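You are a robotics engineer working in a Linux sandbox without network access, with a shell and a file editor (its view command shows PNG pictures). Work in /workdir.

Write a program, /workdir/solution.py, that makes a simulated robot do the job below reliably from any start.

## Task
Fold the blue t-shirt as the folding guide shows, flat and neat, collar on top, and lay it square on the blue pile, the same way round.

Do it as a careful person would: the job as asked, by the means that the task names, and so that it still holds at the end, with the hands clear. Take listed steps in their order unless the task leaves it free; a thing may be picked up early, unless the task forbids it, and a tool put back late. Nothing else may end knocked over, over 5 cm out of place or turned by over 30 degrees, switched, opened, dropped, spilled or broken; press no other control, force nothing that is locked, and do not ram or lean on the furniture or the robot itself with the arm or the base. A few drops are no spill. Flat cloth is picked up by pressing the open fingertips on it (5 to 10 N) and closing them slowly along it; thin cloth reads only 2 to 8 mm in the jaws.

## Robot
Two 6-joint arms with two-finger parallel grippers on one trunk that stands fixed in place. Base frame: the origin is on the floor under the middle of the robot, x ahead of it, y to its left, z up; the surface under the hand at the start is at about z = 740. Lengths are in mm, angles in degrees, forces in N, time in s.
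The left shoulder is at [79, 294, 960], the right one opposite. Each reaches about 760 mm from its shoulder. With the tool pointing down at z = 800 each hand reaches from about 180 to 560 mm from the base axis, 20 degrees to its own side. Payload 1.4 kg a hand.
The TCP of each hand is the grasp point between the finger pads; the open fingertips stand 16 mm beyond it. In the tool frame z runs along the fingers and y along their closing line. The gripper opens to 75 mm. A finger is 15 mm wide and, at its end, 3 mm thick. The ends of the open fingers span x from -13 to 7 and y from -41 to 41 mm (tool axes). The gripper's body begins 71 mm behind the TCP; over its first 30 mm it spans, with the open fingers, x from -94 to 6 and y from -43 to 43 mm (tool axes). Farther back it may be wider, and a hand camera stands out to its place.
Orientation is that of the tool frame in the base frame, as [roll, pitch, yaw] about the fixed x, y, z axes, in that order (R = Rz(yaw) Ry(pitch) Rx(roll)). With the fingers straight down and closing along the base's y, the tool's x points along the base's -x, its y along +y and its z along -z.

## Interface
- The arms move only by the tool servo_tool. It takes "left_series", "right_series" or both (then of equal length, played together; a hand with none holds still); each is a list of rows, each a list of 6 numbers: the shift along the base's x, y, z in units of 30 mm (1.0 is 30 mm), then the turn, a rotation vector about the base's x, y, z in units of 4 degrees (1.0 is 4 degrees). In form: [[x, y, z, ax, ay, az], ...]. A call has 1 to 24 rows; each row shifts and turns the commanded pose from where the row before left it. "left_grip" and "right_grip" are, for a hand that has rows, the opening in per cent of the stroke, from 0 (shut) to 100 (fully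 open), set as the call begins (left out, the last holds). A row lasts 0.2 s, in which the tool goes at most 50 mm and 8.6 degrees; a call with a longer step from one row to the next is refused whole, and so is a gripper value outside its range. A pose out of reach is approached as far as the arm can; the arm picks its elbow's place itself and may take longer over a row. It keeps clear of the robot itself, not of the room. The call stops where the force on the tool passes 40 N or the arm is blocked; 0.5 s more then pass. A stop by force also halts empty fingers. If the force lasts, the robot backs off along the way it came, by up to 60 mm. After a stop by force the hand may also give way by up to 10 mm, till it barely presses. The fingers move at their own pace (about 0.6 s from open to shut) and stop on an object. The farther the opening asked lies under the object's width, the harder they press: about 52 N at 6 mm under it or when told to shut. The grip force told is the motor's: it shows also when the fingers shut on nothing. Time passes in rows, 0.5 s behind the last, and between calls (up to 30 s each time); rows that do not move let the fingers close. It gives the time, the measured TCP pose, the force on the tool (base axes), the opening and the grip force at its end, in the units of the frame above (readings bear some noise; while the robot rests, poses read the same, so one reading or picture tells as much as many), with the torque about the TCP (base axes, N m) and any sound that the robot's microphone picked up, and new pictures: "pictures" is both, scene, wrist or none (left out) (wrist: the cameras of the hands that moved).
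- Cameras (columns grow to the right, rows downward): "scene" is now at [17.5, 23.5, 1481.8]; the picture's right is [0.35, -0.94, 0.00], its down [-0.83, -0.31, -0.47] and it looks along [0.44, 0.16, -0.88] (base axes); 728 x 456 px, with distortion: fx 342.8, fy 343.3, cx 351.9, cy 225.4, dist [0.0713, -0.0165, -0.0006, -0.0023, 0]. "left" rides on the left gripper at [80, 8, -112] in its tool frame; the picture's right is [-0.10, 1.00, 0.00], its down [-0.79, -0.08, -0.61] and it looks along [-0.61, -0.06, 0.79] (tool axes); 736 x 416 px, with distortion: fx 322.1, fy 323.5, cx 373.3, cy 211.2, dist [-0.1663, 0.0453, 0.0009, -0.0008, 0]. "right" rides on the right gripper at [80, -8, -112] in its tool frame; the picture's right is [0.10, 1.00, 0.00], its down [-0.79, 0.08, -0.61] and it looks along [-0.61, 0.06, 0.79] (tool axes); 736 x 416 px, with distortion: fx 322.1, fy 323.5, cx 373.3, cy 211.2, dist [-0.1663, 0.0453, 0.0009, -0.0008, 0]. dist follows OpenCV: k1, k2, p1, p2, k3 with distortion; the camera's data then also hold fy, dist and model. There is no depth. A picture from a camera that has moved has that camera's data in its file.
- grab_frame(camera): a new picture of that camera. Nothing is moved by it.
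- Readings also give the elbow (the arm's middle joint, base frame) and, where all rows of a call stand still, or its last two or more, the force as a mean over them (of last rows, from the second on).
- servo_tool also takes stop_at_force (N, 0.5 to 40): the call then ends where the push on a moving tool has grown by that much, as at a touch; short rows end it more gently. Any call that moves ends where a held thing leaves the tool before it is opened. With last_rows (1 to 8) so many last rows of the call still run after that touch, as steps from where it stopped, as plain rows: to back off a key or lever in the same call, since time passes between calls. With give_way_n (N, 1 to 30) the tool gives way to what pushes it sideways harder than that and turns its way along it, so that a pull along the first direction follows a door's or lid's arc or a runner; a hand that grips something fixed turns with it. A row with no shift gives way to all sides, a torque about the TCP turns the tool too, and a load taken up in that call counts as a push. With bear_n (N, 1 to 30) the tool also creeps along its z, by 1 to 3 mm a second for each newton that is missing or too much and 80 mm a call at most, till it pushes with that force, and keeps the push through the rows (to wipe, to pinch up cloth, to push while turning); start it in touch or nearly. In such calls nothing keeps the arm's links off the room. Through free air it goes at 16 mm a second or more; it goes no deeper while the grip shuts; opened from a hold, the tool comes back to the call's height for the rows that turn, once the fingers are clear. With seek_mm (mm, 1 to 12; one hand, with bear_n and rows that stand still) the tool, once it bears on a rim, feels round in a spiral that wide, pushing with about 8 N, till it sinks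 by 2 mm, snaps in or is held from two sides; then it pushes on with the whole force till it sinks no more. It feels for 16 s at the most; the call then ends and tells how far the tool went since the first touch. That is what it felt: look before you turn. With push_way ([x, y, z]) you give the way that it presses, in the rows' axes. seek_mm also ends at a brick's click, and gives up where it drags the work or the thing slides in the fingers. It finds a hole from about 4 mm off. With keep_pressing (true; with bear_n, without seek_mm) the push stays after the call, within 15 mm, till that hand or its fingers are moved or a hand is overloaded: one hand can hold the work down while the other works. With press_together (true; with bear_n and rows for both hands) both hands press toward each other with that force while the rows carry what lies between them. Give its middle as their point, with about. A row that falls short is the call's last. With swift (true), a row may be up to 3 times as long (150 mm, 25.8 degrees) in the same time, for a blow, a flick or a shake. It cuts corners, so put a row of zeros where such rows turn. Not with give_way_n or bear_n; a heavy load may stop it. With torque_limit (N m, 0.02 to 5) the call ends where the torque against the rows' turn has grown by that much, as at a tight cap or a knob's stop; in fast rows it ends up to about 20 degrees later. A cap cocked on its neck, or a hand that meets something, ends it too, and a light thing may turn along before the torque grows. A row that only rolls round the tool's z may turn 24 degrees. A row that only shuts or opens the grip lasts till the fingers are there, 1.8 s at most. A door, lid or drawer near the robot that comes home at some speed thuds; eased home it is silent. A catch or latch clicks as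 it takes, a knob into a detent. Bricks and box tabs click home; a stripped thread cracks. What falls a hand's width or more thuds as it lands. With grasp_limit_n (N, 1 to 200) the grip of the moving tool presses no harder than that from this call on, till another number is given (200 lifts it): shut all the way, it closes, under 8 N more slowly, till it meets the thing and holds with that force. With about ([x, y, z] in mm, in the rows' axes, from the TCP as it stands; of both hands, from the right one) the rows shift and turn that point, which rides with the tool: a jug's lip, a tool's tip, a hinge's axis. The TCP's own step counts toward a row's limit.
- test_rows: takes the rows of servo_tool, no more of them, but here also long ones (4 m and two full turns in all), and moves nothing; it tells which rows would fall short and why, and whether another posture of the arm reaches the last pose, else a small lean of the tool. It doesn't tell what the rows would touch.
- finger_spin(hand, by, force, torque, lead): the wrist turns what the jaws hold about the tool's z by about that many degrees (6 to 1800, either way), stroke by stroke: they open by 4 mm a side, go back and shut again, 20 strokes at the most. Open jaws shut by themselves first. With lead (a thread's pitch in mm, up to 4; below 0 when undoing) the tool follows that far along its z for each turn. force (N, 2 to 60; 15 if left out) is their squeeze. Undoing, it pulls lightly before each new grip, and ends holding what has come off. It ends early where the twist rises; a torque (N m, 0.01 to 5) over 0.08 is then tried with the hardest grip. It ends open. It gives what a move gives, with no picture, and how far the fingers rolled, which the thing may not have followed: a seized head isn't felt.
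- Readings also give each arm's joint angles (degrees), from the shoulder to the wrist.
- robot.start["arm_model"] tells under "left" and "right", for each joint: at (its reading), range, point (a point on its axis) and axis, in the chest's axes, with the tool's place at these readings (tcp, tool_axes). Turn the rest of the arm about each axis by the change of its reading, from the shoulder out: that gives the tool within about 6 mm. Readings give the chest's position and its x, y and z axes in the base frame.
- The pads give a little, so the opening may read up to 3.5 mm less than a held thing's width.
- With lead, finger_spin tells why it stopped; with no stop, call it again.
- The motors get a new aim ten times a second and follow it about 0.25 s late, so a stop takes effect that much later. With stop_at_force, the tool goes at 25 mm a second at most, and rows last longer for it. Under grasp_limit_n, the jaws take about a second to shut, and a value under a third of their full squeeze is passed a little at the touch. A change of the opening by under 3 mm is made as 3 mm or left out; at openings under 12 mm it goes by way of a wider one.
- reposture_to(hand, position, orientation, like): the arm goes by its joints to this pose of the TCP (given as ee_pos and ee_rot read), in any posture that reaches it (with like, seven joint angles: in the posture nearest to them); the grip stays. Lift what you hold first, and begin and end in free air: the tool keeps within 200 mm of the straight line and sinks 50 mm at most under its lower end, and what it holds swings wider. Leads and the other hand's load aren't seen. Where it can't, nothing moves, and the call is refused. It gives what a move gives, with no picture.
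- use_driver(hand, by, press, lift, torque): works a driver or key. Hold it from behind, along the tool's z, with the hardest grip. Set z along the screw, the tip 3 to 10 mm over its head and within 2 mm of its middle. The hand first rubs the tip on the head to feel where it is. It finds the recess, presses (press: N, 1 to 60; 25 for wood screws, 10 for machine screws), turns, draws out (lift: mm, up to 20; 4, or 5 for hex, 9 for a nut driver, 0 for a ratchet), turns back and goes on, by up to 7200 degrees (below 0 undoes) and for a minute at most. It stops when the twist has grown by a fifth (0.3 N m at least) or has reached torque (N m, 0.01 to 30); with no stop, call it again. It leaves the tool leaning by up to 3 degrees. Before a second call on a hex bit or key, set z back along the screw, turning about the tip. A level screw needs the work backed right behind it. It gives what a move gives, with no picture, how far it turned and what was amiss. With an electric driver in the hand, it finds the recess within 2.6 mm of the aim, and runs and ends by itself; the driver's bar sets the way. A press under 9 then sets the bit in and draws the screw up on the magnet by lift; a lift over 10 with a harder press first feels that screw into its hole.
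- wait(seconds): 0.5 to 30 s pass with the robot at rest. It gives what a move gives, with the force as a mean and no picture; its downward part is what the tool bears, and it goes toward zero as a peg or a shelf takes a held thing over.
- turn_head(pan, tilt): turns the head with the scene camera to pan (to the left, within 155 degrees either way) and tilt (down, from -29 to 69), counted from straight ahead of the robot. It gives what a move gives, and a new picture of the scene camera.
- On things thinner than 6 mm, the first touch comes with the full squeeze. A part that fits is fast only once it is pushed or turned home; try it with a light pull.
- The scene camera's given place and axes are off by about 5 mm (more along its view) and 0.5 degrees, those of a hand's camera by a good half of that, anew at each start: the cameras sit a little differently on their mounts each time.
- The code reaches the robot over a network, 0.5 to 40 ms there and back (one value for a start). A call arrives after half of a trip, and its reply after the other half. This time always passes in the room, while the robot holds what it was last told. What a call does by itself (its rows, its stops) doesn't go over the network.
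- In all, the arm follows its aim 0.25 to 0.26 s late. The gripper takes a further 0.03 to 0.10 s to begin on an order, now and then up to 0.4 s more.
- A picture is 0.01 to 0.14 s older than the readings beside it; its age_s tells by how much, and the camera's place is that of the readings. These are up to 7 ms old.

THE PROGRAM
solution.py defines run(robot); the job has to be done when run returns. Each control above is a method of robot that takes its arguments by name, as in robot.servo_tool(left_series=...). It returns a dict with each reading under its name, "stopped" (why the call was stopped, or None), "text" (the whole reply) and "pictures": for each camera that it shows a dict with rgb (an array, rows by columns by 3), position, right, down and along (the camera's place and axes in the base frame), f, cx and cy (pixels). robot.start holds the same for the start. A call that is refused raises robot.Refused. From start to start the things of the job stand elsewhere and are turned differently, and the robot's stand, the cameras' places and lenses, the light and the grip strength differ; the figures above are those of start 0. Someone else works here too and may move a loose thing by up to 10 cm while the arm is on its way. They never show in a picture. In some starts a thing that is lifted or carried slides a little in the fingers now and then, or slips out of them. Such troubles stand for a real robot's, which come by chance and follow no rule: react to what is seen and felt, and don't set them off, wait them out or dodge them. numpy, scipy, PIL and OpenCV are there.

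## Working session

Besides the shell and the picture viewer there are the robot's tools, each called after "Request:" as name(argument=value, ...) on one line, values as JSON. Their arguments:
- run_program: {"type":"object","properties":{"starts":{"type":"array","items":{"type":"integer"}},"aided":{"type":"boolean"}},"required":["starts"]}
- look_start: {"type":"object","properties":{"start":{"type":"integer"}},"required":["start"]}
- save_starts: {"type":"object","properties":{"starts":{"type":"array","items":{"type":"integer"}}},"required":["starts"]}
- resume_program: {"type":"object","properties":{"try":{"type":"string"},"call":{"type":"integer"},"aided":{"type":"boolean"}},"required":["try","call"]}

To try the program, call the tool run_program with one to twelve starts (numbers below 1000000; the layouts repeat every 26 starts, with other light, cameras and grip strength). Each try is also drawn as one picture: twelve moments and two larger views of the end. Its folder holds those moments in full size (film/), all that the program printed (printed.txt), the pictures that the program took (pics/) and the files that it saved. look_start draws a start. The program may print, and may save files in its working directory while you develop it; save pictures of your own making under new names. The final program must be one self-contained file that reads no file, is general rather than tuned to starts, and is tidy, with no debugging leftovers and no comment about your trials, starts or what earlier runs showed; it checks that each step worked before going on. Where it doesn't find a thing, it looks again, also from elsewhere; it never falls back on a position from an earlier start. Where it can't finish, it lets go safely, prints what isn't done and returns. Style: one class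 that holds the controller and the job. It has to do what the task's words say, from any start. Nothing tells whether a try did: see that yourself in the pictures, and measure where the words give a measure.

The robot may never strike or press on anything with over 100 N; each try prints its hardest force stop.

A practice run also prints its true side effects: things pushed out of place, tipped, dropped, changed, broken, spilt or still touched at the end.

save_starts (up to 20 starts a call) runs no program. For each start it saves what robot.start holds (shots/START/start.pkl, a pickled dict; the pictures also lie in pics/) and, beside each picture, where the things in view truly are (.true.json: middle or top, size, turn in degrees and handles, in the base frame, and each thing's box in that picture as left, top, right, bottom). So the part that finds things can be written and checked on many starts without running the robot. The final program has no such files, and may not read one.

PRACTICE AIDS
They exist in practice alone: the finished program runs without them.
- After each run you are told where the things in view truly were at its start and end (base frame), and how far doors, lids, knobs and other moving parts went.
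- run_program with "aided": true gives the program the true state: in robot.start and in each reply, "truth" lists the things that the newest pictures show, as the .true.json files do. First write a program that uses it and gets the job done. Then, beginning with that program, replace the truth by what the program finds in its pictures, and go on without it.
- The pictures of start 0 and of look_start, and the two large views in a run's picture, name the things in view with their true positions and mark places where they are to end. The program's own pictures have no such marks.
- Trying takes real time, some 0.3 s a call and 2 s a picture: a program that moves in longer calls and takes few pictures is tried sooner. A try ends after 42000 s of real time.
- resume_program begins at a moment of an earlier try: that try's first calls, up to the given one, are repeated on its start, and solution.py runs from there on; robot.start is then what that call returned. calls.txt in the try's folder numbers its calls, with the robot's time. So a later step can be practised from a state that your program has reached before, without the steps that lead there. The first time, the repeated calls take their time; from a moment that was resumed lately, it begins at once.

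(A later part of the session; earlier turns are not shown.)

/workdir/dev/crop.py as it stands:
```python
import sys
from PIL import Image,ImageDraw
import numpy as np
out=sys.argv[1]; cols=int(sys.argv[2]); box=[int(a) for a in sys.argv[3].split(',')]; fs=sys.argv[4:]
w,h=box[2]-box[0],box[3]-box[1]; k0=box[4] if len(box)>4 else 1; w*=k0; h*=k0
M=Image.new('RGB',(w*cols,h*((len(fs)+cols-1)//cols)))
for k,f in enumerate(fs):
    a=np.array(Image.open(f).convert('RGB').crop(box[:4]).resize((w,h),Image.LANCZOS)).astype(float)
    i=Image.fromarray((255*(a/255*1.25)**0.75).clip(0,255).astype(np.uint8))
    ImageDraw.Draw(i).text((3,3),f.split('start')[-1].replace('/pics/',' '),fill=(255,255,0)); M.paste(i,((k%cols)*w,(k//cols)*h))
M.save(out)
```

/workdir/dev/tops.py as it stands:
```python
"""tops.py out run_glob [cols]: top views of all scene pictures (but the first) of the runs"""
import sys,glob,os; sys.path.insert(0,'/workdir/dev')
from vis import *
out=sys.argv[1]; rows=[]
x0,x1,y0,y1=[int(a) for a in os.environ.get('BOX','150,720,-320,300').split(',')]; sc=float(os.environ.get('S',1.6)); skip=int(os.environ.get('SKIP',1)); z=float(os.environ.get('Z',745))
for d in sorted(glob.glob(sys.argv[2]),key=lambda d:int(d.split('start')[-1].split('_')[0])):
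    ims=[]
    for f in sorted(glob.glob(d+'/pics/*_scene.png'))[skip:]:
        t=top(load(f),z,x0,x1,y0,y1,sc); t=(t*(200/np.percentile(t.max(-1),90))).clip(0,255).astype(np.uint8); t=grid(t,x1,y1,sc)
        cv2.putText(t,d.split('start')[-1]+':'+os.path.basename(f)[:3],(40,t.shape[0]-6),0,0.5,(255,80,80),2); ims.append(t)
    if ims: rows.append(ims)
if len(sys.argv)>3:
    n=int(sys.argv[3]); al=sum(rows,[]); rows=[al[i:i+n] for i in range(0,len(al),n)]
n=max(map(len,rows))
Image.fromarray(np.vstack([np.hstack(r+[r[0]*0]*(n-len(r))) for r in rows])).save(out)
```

Request:
run_program(starts=[11,37,63,89,115,141,167,193,219,245,271,297], aided=true)

```text
start 11: the program ran to its end; ended at 45 s after 27 calls; force stops 0; side effects: none; picture: runs/008_start11/film.png
truly, at the start (base frame, mm): blue t-shirt middle [480.0, 39.0, 742.0], its own corners (two of the hem, then the upper outer ends) [[244.0, -123.0, 742.0], [252.0, 210.0, 742.0], [600.0, 289.0, 743.0], [589.0, -216.0, 743.0]], the middle of its top edge [682.0, 34.0, 742.0], 100% lying open; folded blue t-shirt middle [410.0, -320.0, 792.0], turned -84.0 degrees; folded blue t-shirt middle [416.0, -321.0, 771.0], turned -83.0 degrees; folded blue t-shirt middle [421.0, -316.0, 750.0], turned -85.0 degrees
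truly, at the end (base frame, mm): blue t-shirt middle [472.0, 42.0, 744.0], its own corners (two of the hem, then the upper outer ends) [[272.0, 17.0, 754.0], [248.0, 197.0, 745.0], [589.0, 284.0, 742.0], [551.0, -203.0, 742.0]], the middle of its top edge [674.0, 31.0, 742.0], 93% lying open; folded blue t-shirt middle [410.0, -320.0, 792.0], turned -84.0 degrees; folded blue t-shirt middle [421.0, -316.0, 750.0], turned -85.0 degrees; folded blue t-shirt middle [416.0, -321.0, 771.0], turned -83.0 degrees
RES A 190 [1.7, 0.0]
RES D 105 [2.0, 4.0]
RES G 20 [0.5, 2.0]

start 37: the program ran to its end; ended at 47 s after 27 calls; force stops 0; side effects: none; picture: runs/008_start37/film.png
truly, at the start (base frame, mm): blue t-shirt middle [480.0, 39.0, 742.0], its own corners (two of the hem, then the upper outer ends) [[244.0, -123.0, 742.0], [252.0, 210.0, 742.0], [600.0, 289.0, 743.0], [589.0, -216.0, 743.0]], the middle of its top edge [682.0, 34.0, 742.0], 100% lying open; folded blue t-shirt middle [410.0, -320.0, 792.0], turned -84.0 degrees; folded blue t-shirt middle [416.0, -321.0, 771.0], turned -83.0 degrees; folded blue t-shirt middle [421.0, -316.0, 750.0], turned -85.0 degrees
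truly, at the end (base frame, mm): blue t-shirt middle [473.0, 40.0, 742.0], its own corners (two of the hem, then the upper outer ends) [[247.0, -119.0, 742.0], [251.0, 177.0, 747.0], [587.0, 289.0, 742.0], [580.0, -212.0, 742.0]], the middle of its top edge [675.0, 38.0, 742.0], 100% lying open; folded blue t-shirt middle [410.0, -320.0, 792.0], turned -84.0 degrees; folded blue t-shirt middle [416.0, -321.0, 771.0], turned -83.0 degrees; folded blue t-shirt middle [421.0, -316.0, 750.0], turned -85.0 degrees
RES B 190 [0.0, 0.0]
RES E 105 [0.0, 0.0]
RES H 20 [4.0, 0.0]

start 63: the program ran to its end; ended at 41 s after 28 calls; force stops 0; side effects: none; picture: runs/008_start63/film.png
truly, at the start (base frame, mm): blue t-shirt middle [480.0, 39.0, 742.0], its own corners (two of the hem, then the upper outer ends) [[244.0, -123.0, 742.0], [252.0, 210.0, 742.0], [600.0, 289.0, 743.0], [589.0, -216.0, 743.0]], the middle of its top edge [682.0, 34.0, 742.0], 100% lying open; folded blue t-shirt middle [410.0, -320.0, 792.0], turned -84.0 degrees; folded blue t-shirt middle [416.0, -321.0, 771.0], turned -83.0 degrees; folded blue t-shirt middle [421.0, -316.0, 750.0], turned -85.0 degrees
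truly, at the end (base frame, mm): blue t-shirt middle [476.0, 39.0, 744.0], its own corners (two of the hem, then the upper outer ends) [[280.0, 3.0, 758.0], [291.0, 79.0, 754.0], [585.0, 284.0, 741.0], [559.0, -204.0, 741.0]], the middle of its top edge [675.0, 32.0, 742.0], 87% lying open; folded blue t-shirt middle [410.0, -320.0, 792.0], turned -84.0 degrees; folded blue t-shirt middle [421.0, -316.0, 750.0], turned -85.0 degrees; folded blue t-shirt middle [416.0, -321.0, 771.0], turned -83.0 degrees
RES C 190 [2.2, 2.2]
RES F 105 [2.2, 2.2]
RES A 20 [2.2, 2.2]

start 89: the program ran to its end; ended at 47 s after 27 calls; force stops 0; side effects: none; picture: runs/008_start89/film.png
truly, at the start (base frame, mm): blue t-shirt middle [480.0, 39.0, 742.0], its own corners (two of the hem, then the upper outer ends) [[244.0, -123.0, 742.0], [251.0, 210.0, 742.0], [600.0, 289.0, 743.0], [589.0, -216.0, 743.0]], the middle of its top edge [682.0, 35.0, 742.0], 100% lying open; folded blue t-shirt middle [410.0, -320.0, 792.0], turned -84.0 degrees; folded blue t-shirt middle [416.0, -321.0, 771.0], turned -83.0 degrees; folded blue t-shirt middle [421.0, -315.0, 750.0], turned -85.0 degrees
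truly, at the end (base frame, mm): blue t-shirt middle [475.0, 46.0, 744.0], its own corners (two of the hem, then the upper outer ends) [[272.0, 11.0, 763.0], [250.0, 202.0, 745.0], [591.0, 289.0, 742.0], [564.0, -203.0, 742.0]], the middle of its top edge [677.0, 37.0, 742.0], 93% lying open; folded blue t-shirt middle [410.0, -320.0, 792.0], turned -84.0 degrees; folded blue t-shirt middle [421.0, -315.0, 750.0], turned -85.0 degrees; folded blue t-shirt middle [416.0, -321.0, 771.0], turned -83.0 degrees
RES D 190 [4.4, 1.5]
RES G 105 [1.5, 0.0]
RES B 20 [0.0, 1.7]

start 115: the program ran to its end; ended at 39 s after 27 calls; force stops 0; side effects: family tee is still touched; picture: runs/008_start115/film.png
truly, at the start (base frame, mm): blue t-shirt middle [480.0, 39.0, 742.0], its own corners (two of the hem, then the upper outer ends) [[244.0, -123.0, 742.0], [252.0, 210.0, 742.0], [600.0, 289.0, 743.0], [589.0, -216.0, 743.0]], the middle of its top edge [682.0, 34.0, 742.0], 100% lying open; folded blue t-shirt middle [410.0, -320.0, 792.0], turned -84.0 degrees; folded blue t-shirt middle [416.0, -321.0, 771.0], turned -83.0 degrees; folded blue t-shirt middle [421.0, -316.0, 750.0], turned -85.0 degrees
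truly, at the end (base frame, mm): blue t-shirt middle [475.0, 43.0, 744.0], its own corners (two of the hem, then the upper outer ends) [[268.0, -10.0, 755.0], [249.0, 201.0, 742.0], [588.0, 289.0, 742.0], [569.0, -206.0, 742.0]], the middle of its top edge [677.0, 37.0, 742.0], 94% lying open; folded blue t-shirt middle [410.0, -320.0, 792.0], turned -84.0 degrees; folded blue t-shirt middle [421.0, -316.0, 750.0], turned -85.0 degrees; folded blue t-shirt middle [416.0, -321.0, 771.0], turned -83.0 degrees
RES E 190 [0.0, 1.2]
RES H 105 [3.5, 1.7]
RES C 20 [0.0, 2.9]

start 141: the program ran to its end; ended at 40 s after 28 calls; force stops 0; side effects: none; picture: runs/008_start141/film.png
truly, at the start (base frame, mm): blue t-shirt middle [480.0, 39.0, 742.0], its own corners (two of the hem, then the upper outer ends) [[244.0, -123.0, 742.0], [252.0, 210.0, 742.0], [600.0, 289.0, 743.0], [589.0, -216.0, 743.0]], the middle of its top edge [682.0, 34.0, 742.0], 100% lying open; folded blue t-shirt middle [410.0, -320.0, 792.0], turned -84.0 degrees; folded blue t-shirt middle [416.0, -321.0, 771.0], turned -83.0 degrees; folded blue t-shirt middle [421.0, -316.0, 750.0], turned -85.0 degrees
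truly, at the end (base frame, mm): blue t-shirt middle [475.0, 43.0, 744.0], its own corners (two of the hem, then the upper outer ends) [[261.0, -14.0, 757.0], [256.0, 194.0, 742.0], [588.0, 286.0, 742.0], [567.0, -209.0, 742.0]], the middle of its top edge [676.0, 34.0, 742.0], 93% lying open; folded blue t-shirt middle [410.0, -320.0, 792.0], turned -84.0 degrees; folded blue t-shirt middle [421.0, -316.0, 750.0], turned -85.0 degrees; folded blue t-shirt middle [416.0, -321.0, 771.0], turned -83.0 degrees
RES F 190 [1.7, 0.0]
RES A 105 [1.7, 2.0]
RES D 20 [2.6, 3.2]

start 167: the program ran to its end; ended at 40 s after 25 calls; force stops 0; side effects: none; picture: runs/008_start167/film.png
truly, at the start (base frame, mm): blue t-shirt middle [480.0, 39.0, 742.0], its own corners (two of the hem, then the upper outer ends) [[244.0, -123.0, 742.0], [251.0, 210.0, 742.0], [600.0, 289.0, 743.0], [589.0, -216.0, 743.0]], the middle of its top edge [682.0, 35.0, 742.0], 100% lying open; folded blue t-shirt middle [410.0, -320.0, 792.0], turned -84.0 degrees; folded blue t-shirt middle [416.0, -321.0, 771.0], turned -83.0 degrees; folded blue t-shirt middle [421.0, -315.0, 750.0], turned -85.0 degrees
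truly, at the end (base frame, mm): blue t-shirt middle [476.0, 37.0, 742.0], its own corners (two of the hem, then the upper outer ends) [[252.0, -116.0, 742.0], [258.0, 205.0, 743.0], [592.0, 285.0, 743.0], [576.0, -218.0, 742.0]], the middle of its top edge [674.0, 31.0, 742.0], 100% lying open; folded blue t-shirt middle [410.0, -320.0, 792.0], turned -84.0 degrees; folded blue t-shirt middle [416.0, -321.0, 771.0], turned -83.0 degrees; folded blue t-shirt middle [421.0, -315.0, 750.0], turned -85.0 degrees
RES G 190 [2.2, 2.2]
RES B 105 [2.9, 2.5]
RES E 20 [0.0, 0.0]

start 193: the program ran to its end; ended at 44 s after 29 calls; force stops 0; side effects: none; picture: runs/008_start193/film.png
truly, at the start (base frame, mm): blue t-shirt middle [480.0, 39.0, 742.0], its own corners (two of the hem, then the upper outer ends) [[244.0, -123.0, 742.0], [252.0, 210.0, 742.0], [600.0, 289.0, 743.0], [589.0, -216.0, 743.0]], the middle of its top edge [682.0, 34.0, 742.0], 100% lying open; folded blue t-shirt middle [410.0, -320.0, 792.0], turned -84.0 degrees; folded blue t-shirt middle [416.0, -321.0, 771.0], turned -83.0 degrees; folded blue t-shirt middle [421.0, -316.0, 750.0], turned -85.0 degrees
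truly, at the end (base frame, mm): blue t-shirt middle [475.0, 40.0, 744.0], its own corners (two of the hem, then the upper outer ends) [[279.0, 2.0, 756.0], [265.0, 133.0, 755.0], [585.0, 287.0, 742.0], [572.0, -211.0, 742.0]], the middle of its top edge [674.0, 35.0, 742.0], 93% lying open; folded blue t-shirt middle [410.0, -320.0, 792.0], turned -84.0 degrees; folded blue t-shirt middle [421.0, -316.0, 750.0], turned -85.0 degrees; folded blue t-shirt middle [416.0, -321.0, 771.0], turned -83.0 degrees
RES H 190 [3.2, 2.8]
RES C 105 [2.2, 2.0]
RES F 20 [2.2, 2.2]

start 219: the program ran to its end; ended at 48 s after 29 calls; force stops 0; side effects: none; picture: runs/008_start219/film.png
truly, at the start (base frame, mm): blue t-shirt middle [480.0, 39.0, 742.0], its own corners (two of the hem, then the upper outer ends) [[244.0, -123.0, 742.0], [252.0, 210.0, 742.0], [600.0, 289.0, 743.0], [589.0, -216.0, 743.0]], the middle of its top edge [682.0, 34.0, 742.0], 100% lying open; folded blue t-shirt middle [410.0, -320.0, 792.0], turned -84.0 degrees; folded blue t-shirt middle [416.0, -321.0, 771.0], turned -83.0 degrees; folded blue t-shirt middle [421.0, -316.0, 750.0], turned -85.0 degrees
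truly, at the end (base frame, mm): blue t-shirt middle [474.0, 44.0, 744.0], its own corners (two of the hem, then the upper outer ends) [[277.0, 8.0, 758.0], [249.0, 202.0, 742.0], [589.0, 286.0, 742.0], [558.0, -205.0, 742.0]], the middle of its top edge [674.0, 33.0, 742.0], 93% lying open; folded blue t-shirt middle [410.0, -320.0, 792.0], turned -84.0 degrees; folded blue t-shirt middle [421.0, -316.0, 750.0], turned -85.0 degrees; folded blue t-shirt middle [416.0, -321.0, 771.0], turned -83.0 degrees
RES A 190 [1.8, 2.5]
RES D 105 [2.5, 3.2]
RES G 20 [1.3, 2.2]

start 245: the program ran to its end; ended at 42 s after 25 calls; force stops 0; side effects: none; picture: runs/008_start245/film.png
truly, at the start (base frame, mm): blue t-shirt middle [480.0, 39.0, 742.0], its own corners (two of the hem, then the upper outer ends) [[244.0, -123.0, 742.0], [252.0, 210.0, 742.0], [600.0, 289.0, 743.0], [589.0, -216.0, 743.0]], the middle of its top edge [682.0, 34.0, 742.0], 100% lying open; folded blue t-shirt middle [410.0, -320.0, 792.0], turned -84.0 degrees; folded blue t-shirt middle [416.0, -321.0, 771.0], turned -83.0 degrees; folded blue t-shirt middle [421.0, -316.0, 750.0], turned -85.0 degrees
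truly, at the end (base frame, mm): blue t-shirt middle [476.0, 36.0, 742.0], its own corners (two of the hem, then the upper outer ends) [[251.0, -125.0, 742.0], [246.0, 195.0, 742.0], [587.0, 287.0, 742.0], [586.0, -213.0, 741.0]], the middle of its top edge [676.0, 36.0, 742.0], 100% lying open; folded blue t-shirt middle [410.0, -320.0, 792.0], turned -84.0 degrees; folded blue t-shirt middle [416.0, -321.0, 771.0], turned -83.0 degrees; folded blue t-shirt middle [421.0, -316.0, 750.0], turned -85.0 degrees
RES B 190 [0.0, 0.0]
RES E 105 [0.0, 0.0]
RES H 20 [0.0, 0.2]

start 271: the program ran to its end; ended at 36 s after 26 calls; force stops 0; side effects: none; picture: runs/008_start271/film.png
truly, at the start (base frame, mm): blue t-shirt middle [480.0, 39.0, 742.0], its own corners (two of the hem, then the upper outer ends) [[244.0, -123.0, 742.0], [251.0, 210.0, 742.0], [600.0, 289.0, 743.0], [589.0, -216.0, 743.0]], the middle of its top edge [682.0, 35.0, 742.0], 100% lying open; folded blue t-shirt middle [410.0, -320.0, 792.0], turned -84.0 degrees; folded blue t-shirt middle [416.0, -321.0, 771.0], turned -83.0 degrees; folded blue t-shirt middle [421.0, -315.0, 750.0], turned -85.0 degrees
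truly, at the end (base frame, mm): blue t-shirt middle [473.0, 42.0, 744.0], its own corners (two of the hem, then the upper outer ends) [[270.0, -4.0, 755.0], [249.0, 200.0, 742.0], [584.0, 287.0, 742.0], [560.0, -203.0, 741.0]], the middle of its top edge [675.0, 35.0, 742.0], 94% lying open; folded blue t-shirt middle [410.0, -320.0, 792.0], turned -84.0 degrees; folded blue t-shirt middle [421.0, -315.0, 750.0], turned -85.0 degrees; folded blue t-shirt middle [416.0, -321.0, 771.0], turned -83.0 degrees
RES C 190 [2.2, 3.2]
RES F 105 [2.2, 0.0]
RES A 20 [0.0, 2.0]

start 297: the program ran to its end; ended at 53 s after 27 calls; force stops 0; side effects: none; picture: runs/008_start297/film.png
truly, at the start (base frame, mm): blue t-shirt middle [480.0, 39.0, 742.0], its own corners (two of the hem, then the upper outer ends) [[244.0, -123.0, 742.0], [252.0, 210.0, 742.0], [600.0, 289.0, 743.0], [589.0, -216.0, 743.0]], the middle of its top edge [682.0, 34.0, 742.0], 100% lying open; folded blue t-shirt middle [410.0, -320.0, 792.0], turned -84.0 degrees; folded blue t-shirt middle [416.0, -321.0, 771.0], turned -83.0 degrees; folded blue t-shirt middle [421.0, -316.0, 750.0], turned -85.0 degrees
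truly, at the end (base frame, mm): blue t-shirt middle [473.0, 43.0, 742.0], its own corners (two of the hem, then the upper outer ends) [[239.0, -98.0, 742.0], [259.0, 214.0, 743.0], [584.0, 287.0, 741.0], [573.0, -213.0, 742.0]], the middle of its top edge [672.0, 35.0, 742.0], 100% lying open; folded blue t-shirt middle [410.0, -320.0, 792.0], turned -84.0 degrees; folded blue t-shirt middle [416.0, -321.0, 771.0], turned -83.0 degrees; folded blue t-shirt middle [421.0, -316.0, 750.0], turned -85.0 degrees
RES D 190 [2.5, 2.0]
RES G 105 [1.8, 0.0]
RES B 20 [1.8, 0.0]
```

```bash
cd /workdir; for s in 37 141 219 193 63; do echo == $s; sed -n '/RES . 20/,$p' runs/008_start$s/log.txt | grep -v look| cut -c1-220; done; SKIP=2 S=1 BOX=200,500,-190,270 python3 dev/tops.py /tmp/a.png 'runs/008_*' 4
```

```text
== 37
RES H 20 [4.0, 0.0]
21 arc l t 37.3 [272.1 144.2 802.5] off [ 0.8 44.7 33.4] [-14.3   0.2  -0.3] F [-1.6, 1.1, 0.4] w 2.5  real 888 
   ! left hand out of reach, approached as far as the arm can: row 6 (row 6: the arm would meet the other arm; short by 7.0 mm and 1.0 degrees)
22 open l t 38.2 [271.7 143.8 803.2] off [ 0.4 44.3 34.1] [-13.8   0.1   0. ] F [-1.9, 1.5, 0.5] w 16.4  real 924 
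23 sweep l t 39.0 [271.7 143.8 803.2] off [  1.1  77.3 -25.9] [-13.8   0.1   0. ] F [-0.9, 2.6, 0.2] w 16.4  real 952 
   ! left hand out of reach, approached as far as the arm can: row 1 (row 1: the arm would meet the other arm; short by 17.0 mm and 0.0 degrees)
24 park l t 42.1 [260.4 550.1 925.4] off [  0.4  80.1 -24.6] [-12.   -4.4   0. ] F [-1.6, -2.5, -1.4] w 16.4  real 1066 
25 up r t 43.1 [259.4 -89.6 796.1] off [-0.4  0.3  0.2] [-0.1  0.  -0.1] F [0.0, 0.1, -2.2] w 30.1  real 1088 
26 park r t 47.0 [ 200.5 -601.   953.5] off [ 0.5 -1.   3.5] [-0.3  0.2 -0.2] F [-1.3, 3.3, -1.4] w 30.1  real 1094 
== 141
RES D 20 [2.6, 3.2]
20 arc l t 29.8 [277.  138.7 797.4] off [ 2.  35.7 28.3] [-15.8   0.3   0.1] F [0.1, 2.1, -0.3] w 2.6  real 621 
   ! left hand out of reach, approached as far as the arm can: row 6 (row 6: the arm would meet the other arm; short by 5.0 mm and 1.0 degrees)
21 open l t 30.7 [276.1 139.1 797.5] off [ 1.1 36.1 28.4] [-15.7   0.4   0.2] F [0.4, 0.0, -0.7] w 15.7  real 657 
22 sweep l t 31.4 [276.1 139.1 797.5] off [  1.8  75.1 -31.6] [-15.7   0.4   0.2] F [-0.2, 0.4, -0.8] w 15.7  real 683 
   ! left hand out of reach, approached as far as the arm can: row 1 (row 1: the arm would meet the other arm; short by 19.0 mm and 0.0 degrees)
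23 park l t 34.6 [261.7 545.5 915.5] off [  1.7  75.5 -34.5] [-14.   -5.3   0.2] F [-1.7, -1.0, -0.2] w 15.7  real 799 
24 arc r t 37.1 [272.4  11.5 771.2] off [-0.6  0.9  0.2] [ 0.6  0.3 -0. ] F [-2.9, -3.6, -0.1] w 3.2  real 889 
25 open r t 37.8 [271.8  10.6 770.4] off [-1.2 -0.  -0.6] [0.3 0.2 0.1] F [0.5, 0.7, 0.6] w 16.2  real 909 
26 sweep r t 39.1 [276.   53.  826.3] off [ 2.3  3.4 -4.7] [ 1.1 -1.   0.3] F [0.3, 0.7, -2.1] w 16.2  real 948 
27 park r t 39.9 [278.3  57.2 833.2] off [  78.3  657.2 -116.8] [-17.7   3.1  28.6] F [-0.1, -1.5, -2.5] w 16.2  real 960 
   ! right hand out of reach, approached as far as the arm can: row 1 (row 1: joint 4 at its end (1 is at the shoulder); short by 30.0 mm and 0.0 degrees)
== 219
RES G 20 [1.3, 2.2]
21 arc l t 37.0 [277.8 186.8 791.2] off [-1.2 90.  20.2] [-15.2   0.3  -0.4] F [1.1, -0.2, 0.0] w 0.5 stopped in row 3 (left hand): the held thing left the tool; the commanded pose is now the measured one real 901 
   ! stopped in row 3 (left hand): the held thing left the tool; the commanded pose is now the measured one
22 open l t 37.9 [277.8 186.7 791.2] off [ 0.  -0.1  0. ] [-0.1  0.  -0. ] F [0.0, 0.0, -0.3] w 16.6  real 935 
23 sweep l t 39.1 [276.5 109.2 778.3] off [ -2.   38.4 -52.7] [-5.4  0.1 -0.5] F [-1.4, 1.8, 1.0] w 16.6  real 980 
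   ! left hand out of reach, approached as far as the arm can: row 3 (row 3: the arm would meet the other arm; short by 10.0 mm and 1.0 degrees)
24 park l t 42.2 [258.5 508.2 895.3] off [ -1.5  38.2 -54.7] [-4.4 -1.5  0.2] F [-0.5, -2.4, -1.0] w 16.6  real 1091 
25 arc r t 44.7 [279.6  25.3 780.2] off [ 3.2  6.9 11.1] [ 8.  -0.9 -0.4] F [-2.2, -5.0, -0.6] w 2.2  real 1167 
   ! right hand out of reach, approached as far as the arm can: row 10 (row 10: joint 4 at its end (1 is at the shoulder); short by 14.0 mm and 4.0 degrees)
26 open r t 46.1 [280.7  26.2 778.8] off [4.3 7.8 9.7] [ 8.4 -1.1 -0.5] F [0.1, 1.3, 0.2] w 16.2  real 1193 
   ! right hand out of reach, approached as far as the arm can: row 1 (row 1: the arm can't take that pose from this posture; short by 0.0 mm and 3.0 degrees)
27 sweep r t 46.8 [283.1  47.8 777.3] off [  6.3   3.4 -51.8] [11.1 -2.8 -0. ] F [-2.9, -5.3, 0.6] w 16.2  real 1206 
   ! right hand out of reach, approached as far as the arm can: row 1 (row 1: joint 4 at its end (1 is at the shoulder); short by 6.0 mm and 0.0 degrees)
28 park r t 47.6 [281.2  45.7 784.5] off [  81.2  645.7 -165.5] [-23.9   4.1  27.9] F [-1.7, -2.0, -0.2] w 16.2  real 1215 
   ! right hand out of reach, approached as far as the arm can: row 1 (row 1: joint 4 at its end (1 is at the shoulder); short by 31.0 mm and 0.0 degrees)
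== 193
RES F 20 [2.2, 2.2]
21 arc l t 33.3 [286.7 119.3 804.9] off [ 5.9 35.9 35.8] [-13.7   0.4  -0.4] F [-1.9, 1.3, 0.7] w 2.0  real 824 
   ! left hand out of reach, approached as far as the arm can: row 7 (row 7: the arm would meet the other arm; short by 11.0 mm and 2.0 degrees)
22 open l t 34.2 [286.3 119.3 804.9] off [ 5.5 35.9 35.8] [-13.3   0.2  -0.2] F [-1.4, 2.1, 0.6] w 16.0  real 863 
23 sweep l t 35.0 [286.6 118.9 804.9] off [  6.5  61.5 -24.2] [-13.3   0.2  -0.2] F [-1.1, 1.3, 1.1] w 16.0  real 891 
   ! left hand out of reach, approached as far as the arm can: row 1 (row 1: the arm would meet the other arm; short by 25.0 mm and 0.0 degrees)
24 park l t 38.1 [265.8 533.4 923.2] off [  5.8  63.4 -26.8] [-11.4  -4.3   0.3] F [-1.4, -1.6, -0.4] w 16.0  real 1014 
25 arc r t 40.6 [275.6  11.3 769.7] off [ 1.2  5.2 -1.3] [ 0.8 -0.1  0.3] F [-2.1, -3.9, -0.3] w 2.0  real 1101 
26 open r t 41.6 [275.5  11.1 770. ] off [ 1.1  5.  -1. ] [ 0.3  0.1 -0. ] F [-0.9, -3.5, 1.3] w 16.0  real 1130 
27 sweep r t 42.7 [277.7  35.9 828.7] off [ 2.6  3.8 -2.3] [-0.3  0.1  0.1] F [0.3, 1.2, -0.9] w 16.0  real 1157 
28 park r t 43.5 [282.9  44.  848.5] off [  82.9  644.  -101.5] [-17.7   3.4  28.2] F [1.3, 2.8, -0.9] w 16.0  real 1158 
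   ! right hand out of reach, approached as far as the arm can: row 1 (row 1: joint 4 at its end (1 is at the shoulder); short by 15.0 mm and 0.0 degrees)
== 63
RES A 20 [2.2, 2.2]
20 arc l t 30.5 [284.7 105.1 796.5] off [ 0.1 14.5 25.5] [-5.3 -0.  -0.3] F [-1.8, 1.5, 0.3] w 2.2  real 625 
   ! left hand out of reach, approached as far as the arm can: row 8 (row 8: the arm would meet the other arm; short by 5.0 mm and 1.0 degrees)
21 open l t 31.4 [285.2 105.4 796.6] off [ 0.6 14.8 25.6] [-5.1  0.2 -0.1] F [-1.8, 2.6, 1.1] w 16.2  real 657 
22 sweep l t 32.2 [285.2 105.4 796.7] off [  1.3  40.8 -34.3] [-5.1  0.2 -0.1] F [-0.8, -0.8, 0.5] w 16.2  real 682 
   ! left hand out of reach, approached as far as the arm can: row 1 (row 1: the arm would meet the other arm; short by 28.0 mm and 0.0 degrees)
23 park l t 35.3 [263.1 513.4 914.8] off [  3.1  43.4 -35.2] [-4.  -1.7 -0. ] F [-0.9, 0.2, -0.7] w 16.2  real 783 
24 arc r t 37.9 [275.8  18.9 777.6] off [-0.3 -0.4  8.5] [ 6.1 -1.3  0.2] F [-2.0, -5.3, -0.5] w 2.2  real 864 
   ! right hand out of reach, approached as far as the arm can: row 10 (row 10: joint 4 at its end (1 is at the shoulder); short by 13.0 mm and 4.0 degrees)
25 open r t 39.3 [277.7  20.6 777. ] off [1.6 1.3 7.9] [ 6.7 -1.5  0.1] F [-1.5, -2.8, 0.5] w 16.2  real 908 
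26 sweep r t 40.0 [277.7  20.6 777. ] off [  1.  -24.7 -52.1] [ 6.7 -1.5  0.1] F [-1.6, -3.3, -0.4] w 16.2  real 925 
   ! right hand out of reach, approached as far as the arm can: row 1 (row 1: the arm can't take that pose from this posture; short by 18.0 mm and 3.0 degrees)
27 park r t 40.8 [283.2  27.9 793.1] off [  83.2  627.9 -156.9] [-26.2   4.6  27.3] F [1.2, 1.9, -2.0] w 16.2  real 942 
   ! right hand out of reach, approached as far as the arm can: row 1 (row 1: joint 4 at its end (1 is at the shoulder); short by 17.0 mm and 0.0 degrees)
```

View /tmp/a.png

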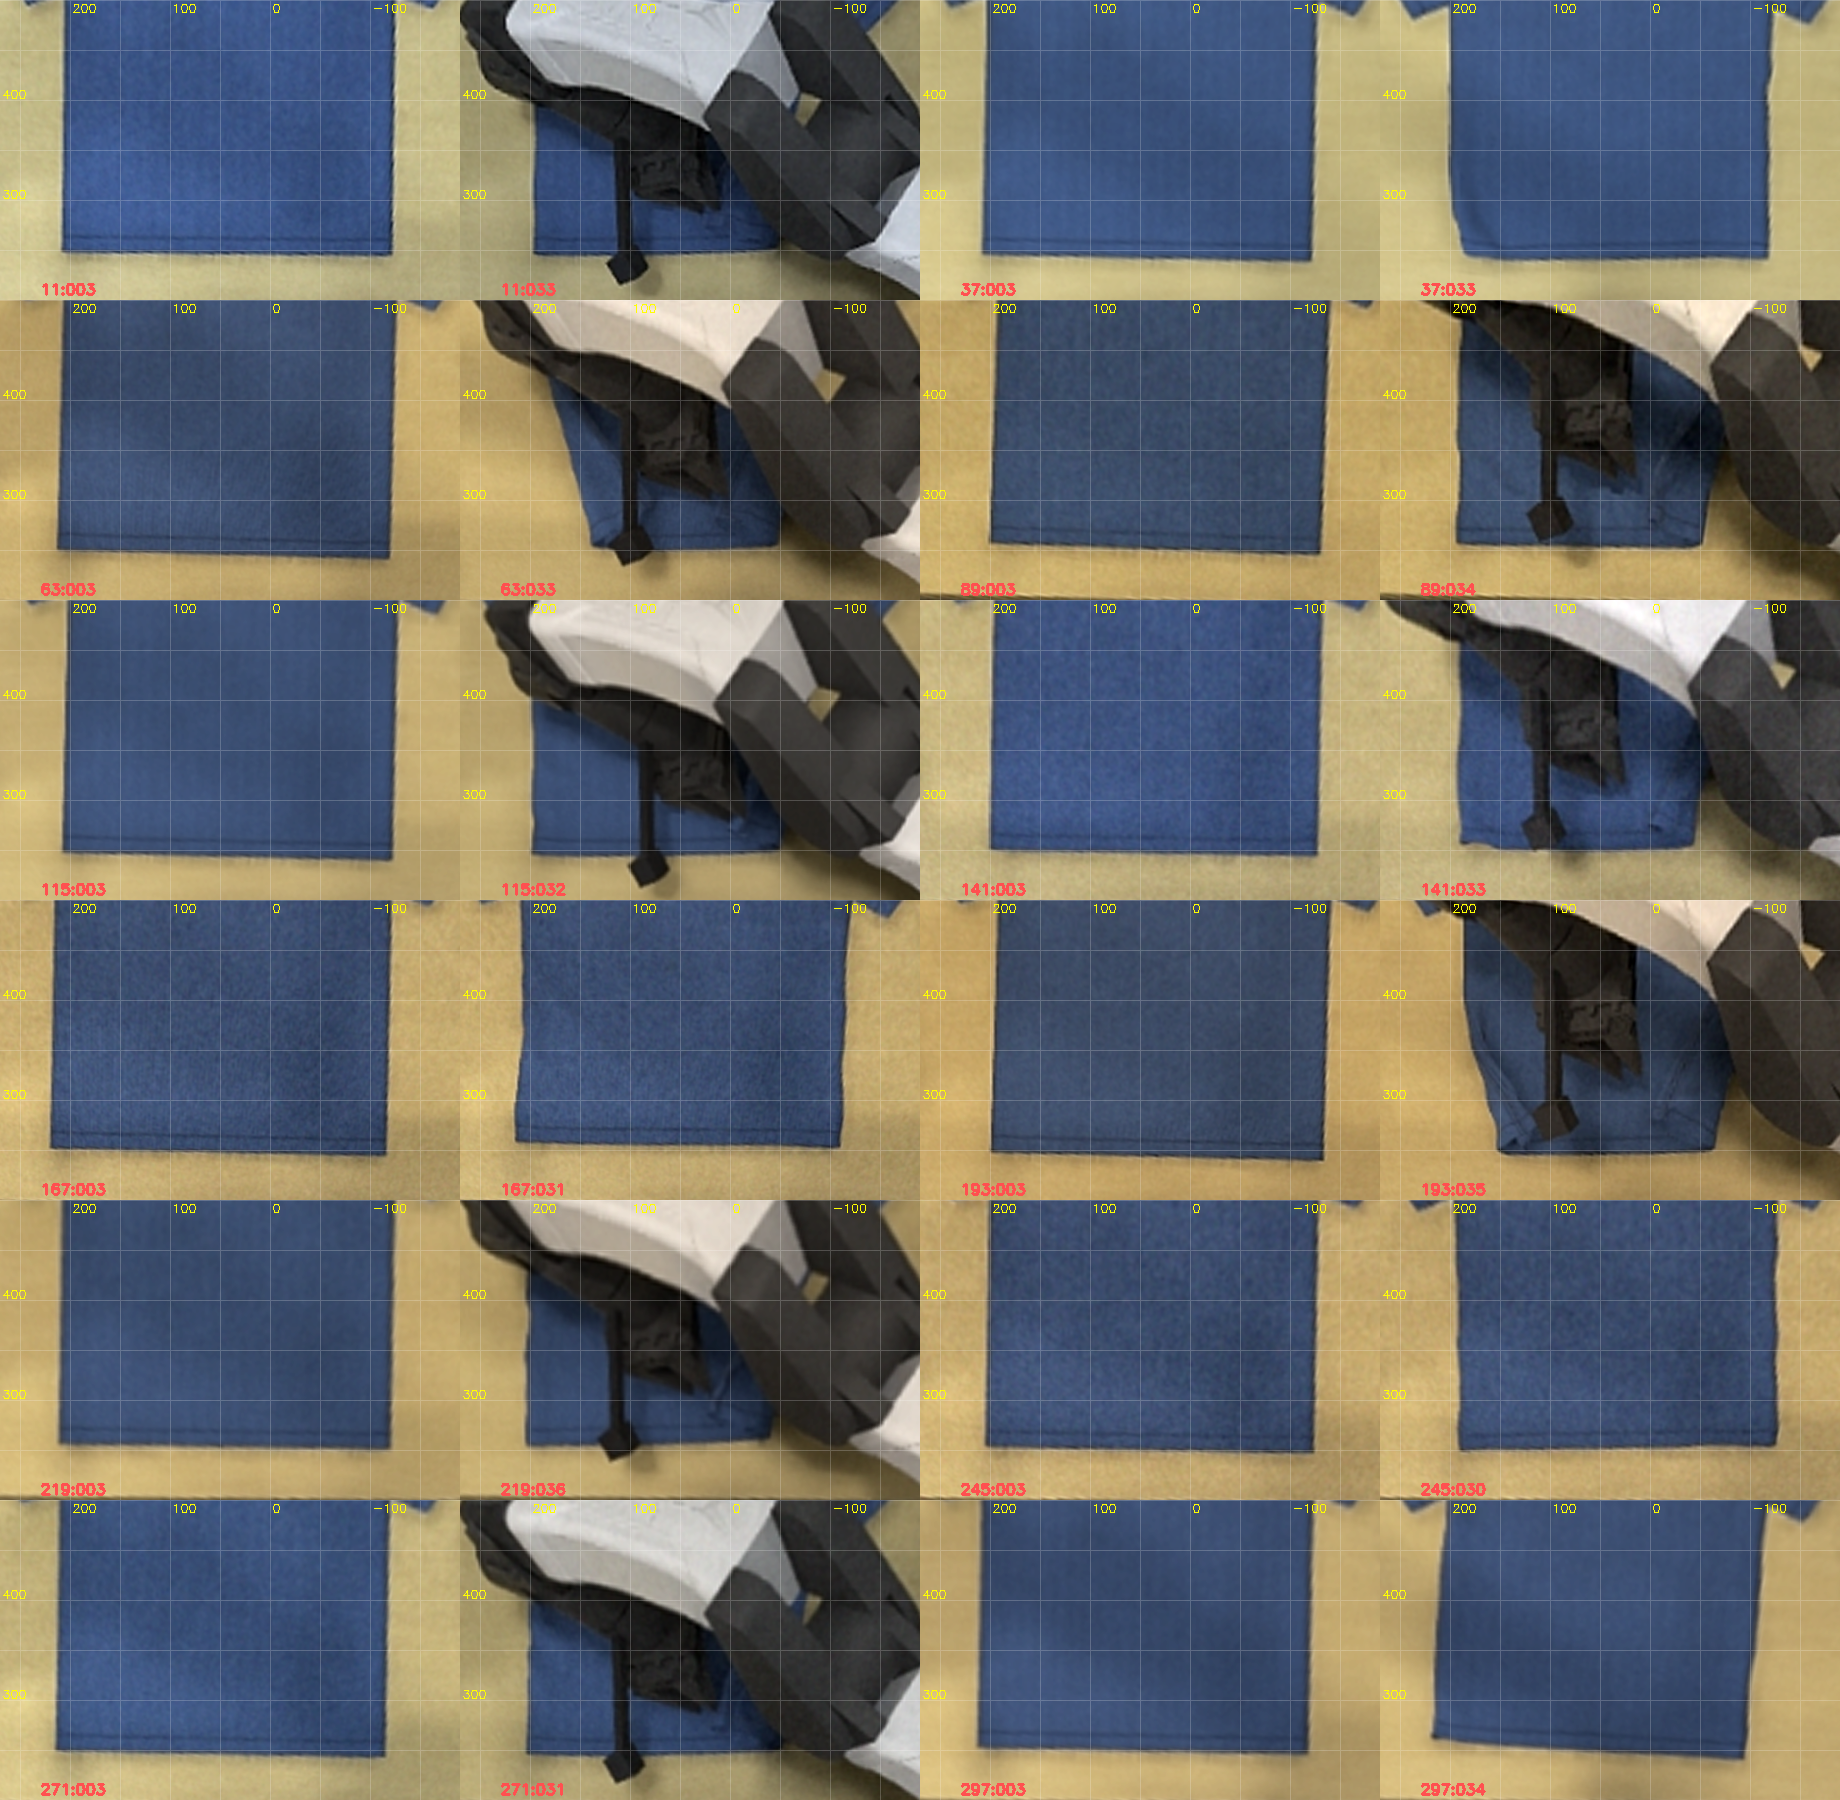

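```bash
cd /workdir; ls runs/008_start141/pics/*png | xargs -n1 basename | tr '\n' ' '; f(){ ls runs/008_start$1/pics/*_right.png | tail -4; }; python3 dev/crop.py /tmp/a.png 4 170,60,570,330,1 $(f 141) $(f 193) $(f 115) $(f 271) $(f 89)
```

```text
000_left.png 000_right.png 000_scene.png 002_scene.png 003_scene.png 004_left.png 004_right.png 006_left.png 006_right.png 008_left.png 008_right.png 010_left.png 010_right.png 011_left.png 011_right.png 014_left.png 014_right.png 015_left.png 015_right.png 017_left.png 017_right.png 018_left.png 018_right.png 021_left.png 021_right.png 022_left.png 022_right.png 023_left.png 026_left.png 028_right.png 031_right.png 033_scene.png 
```

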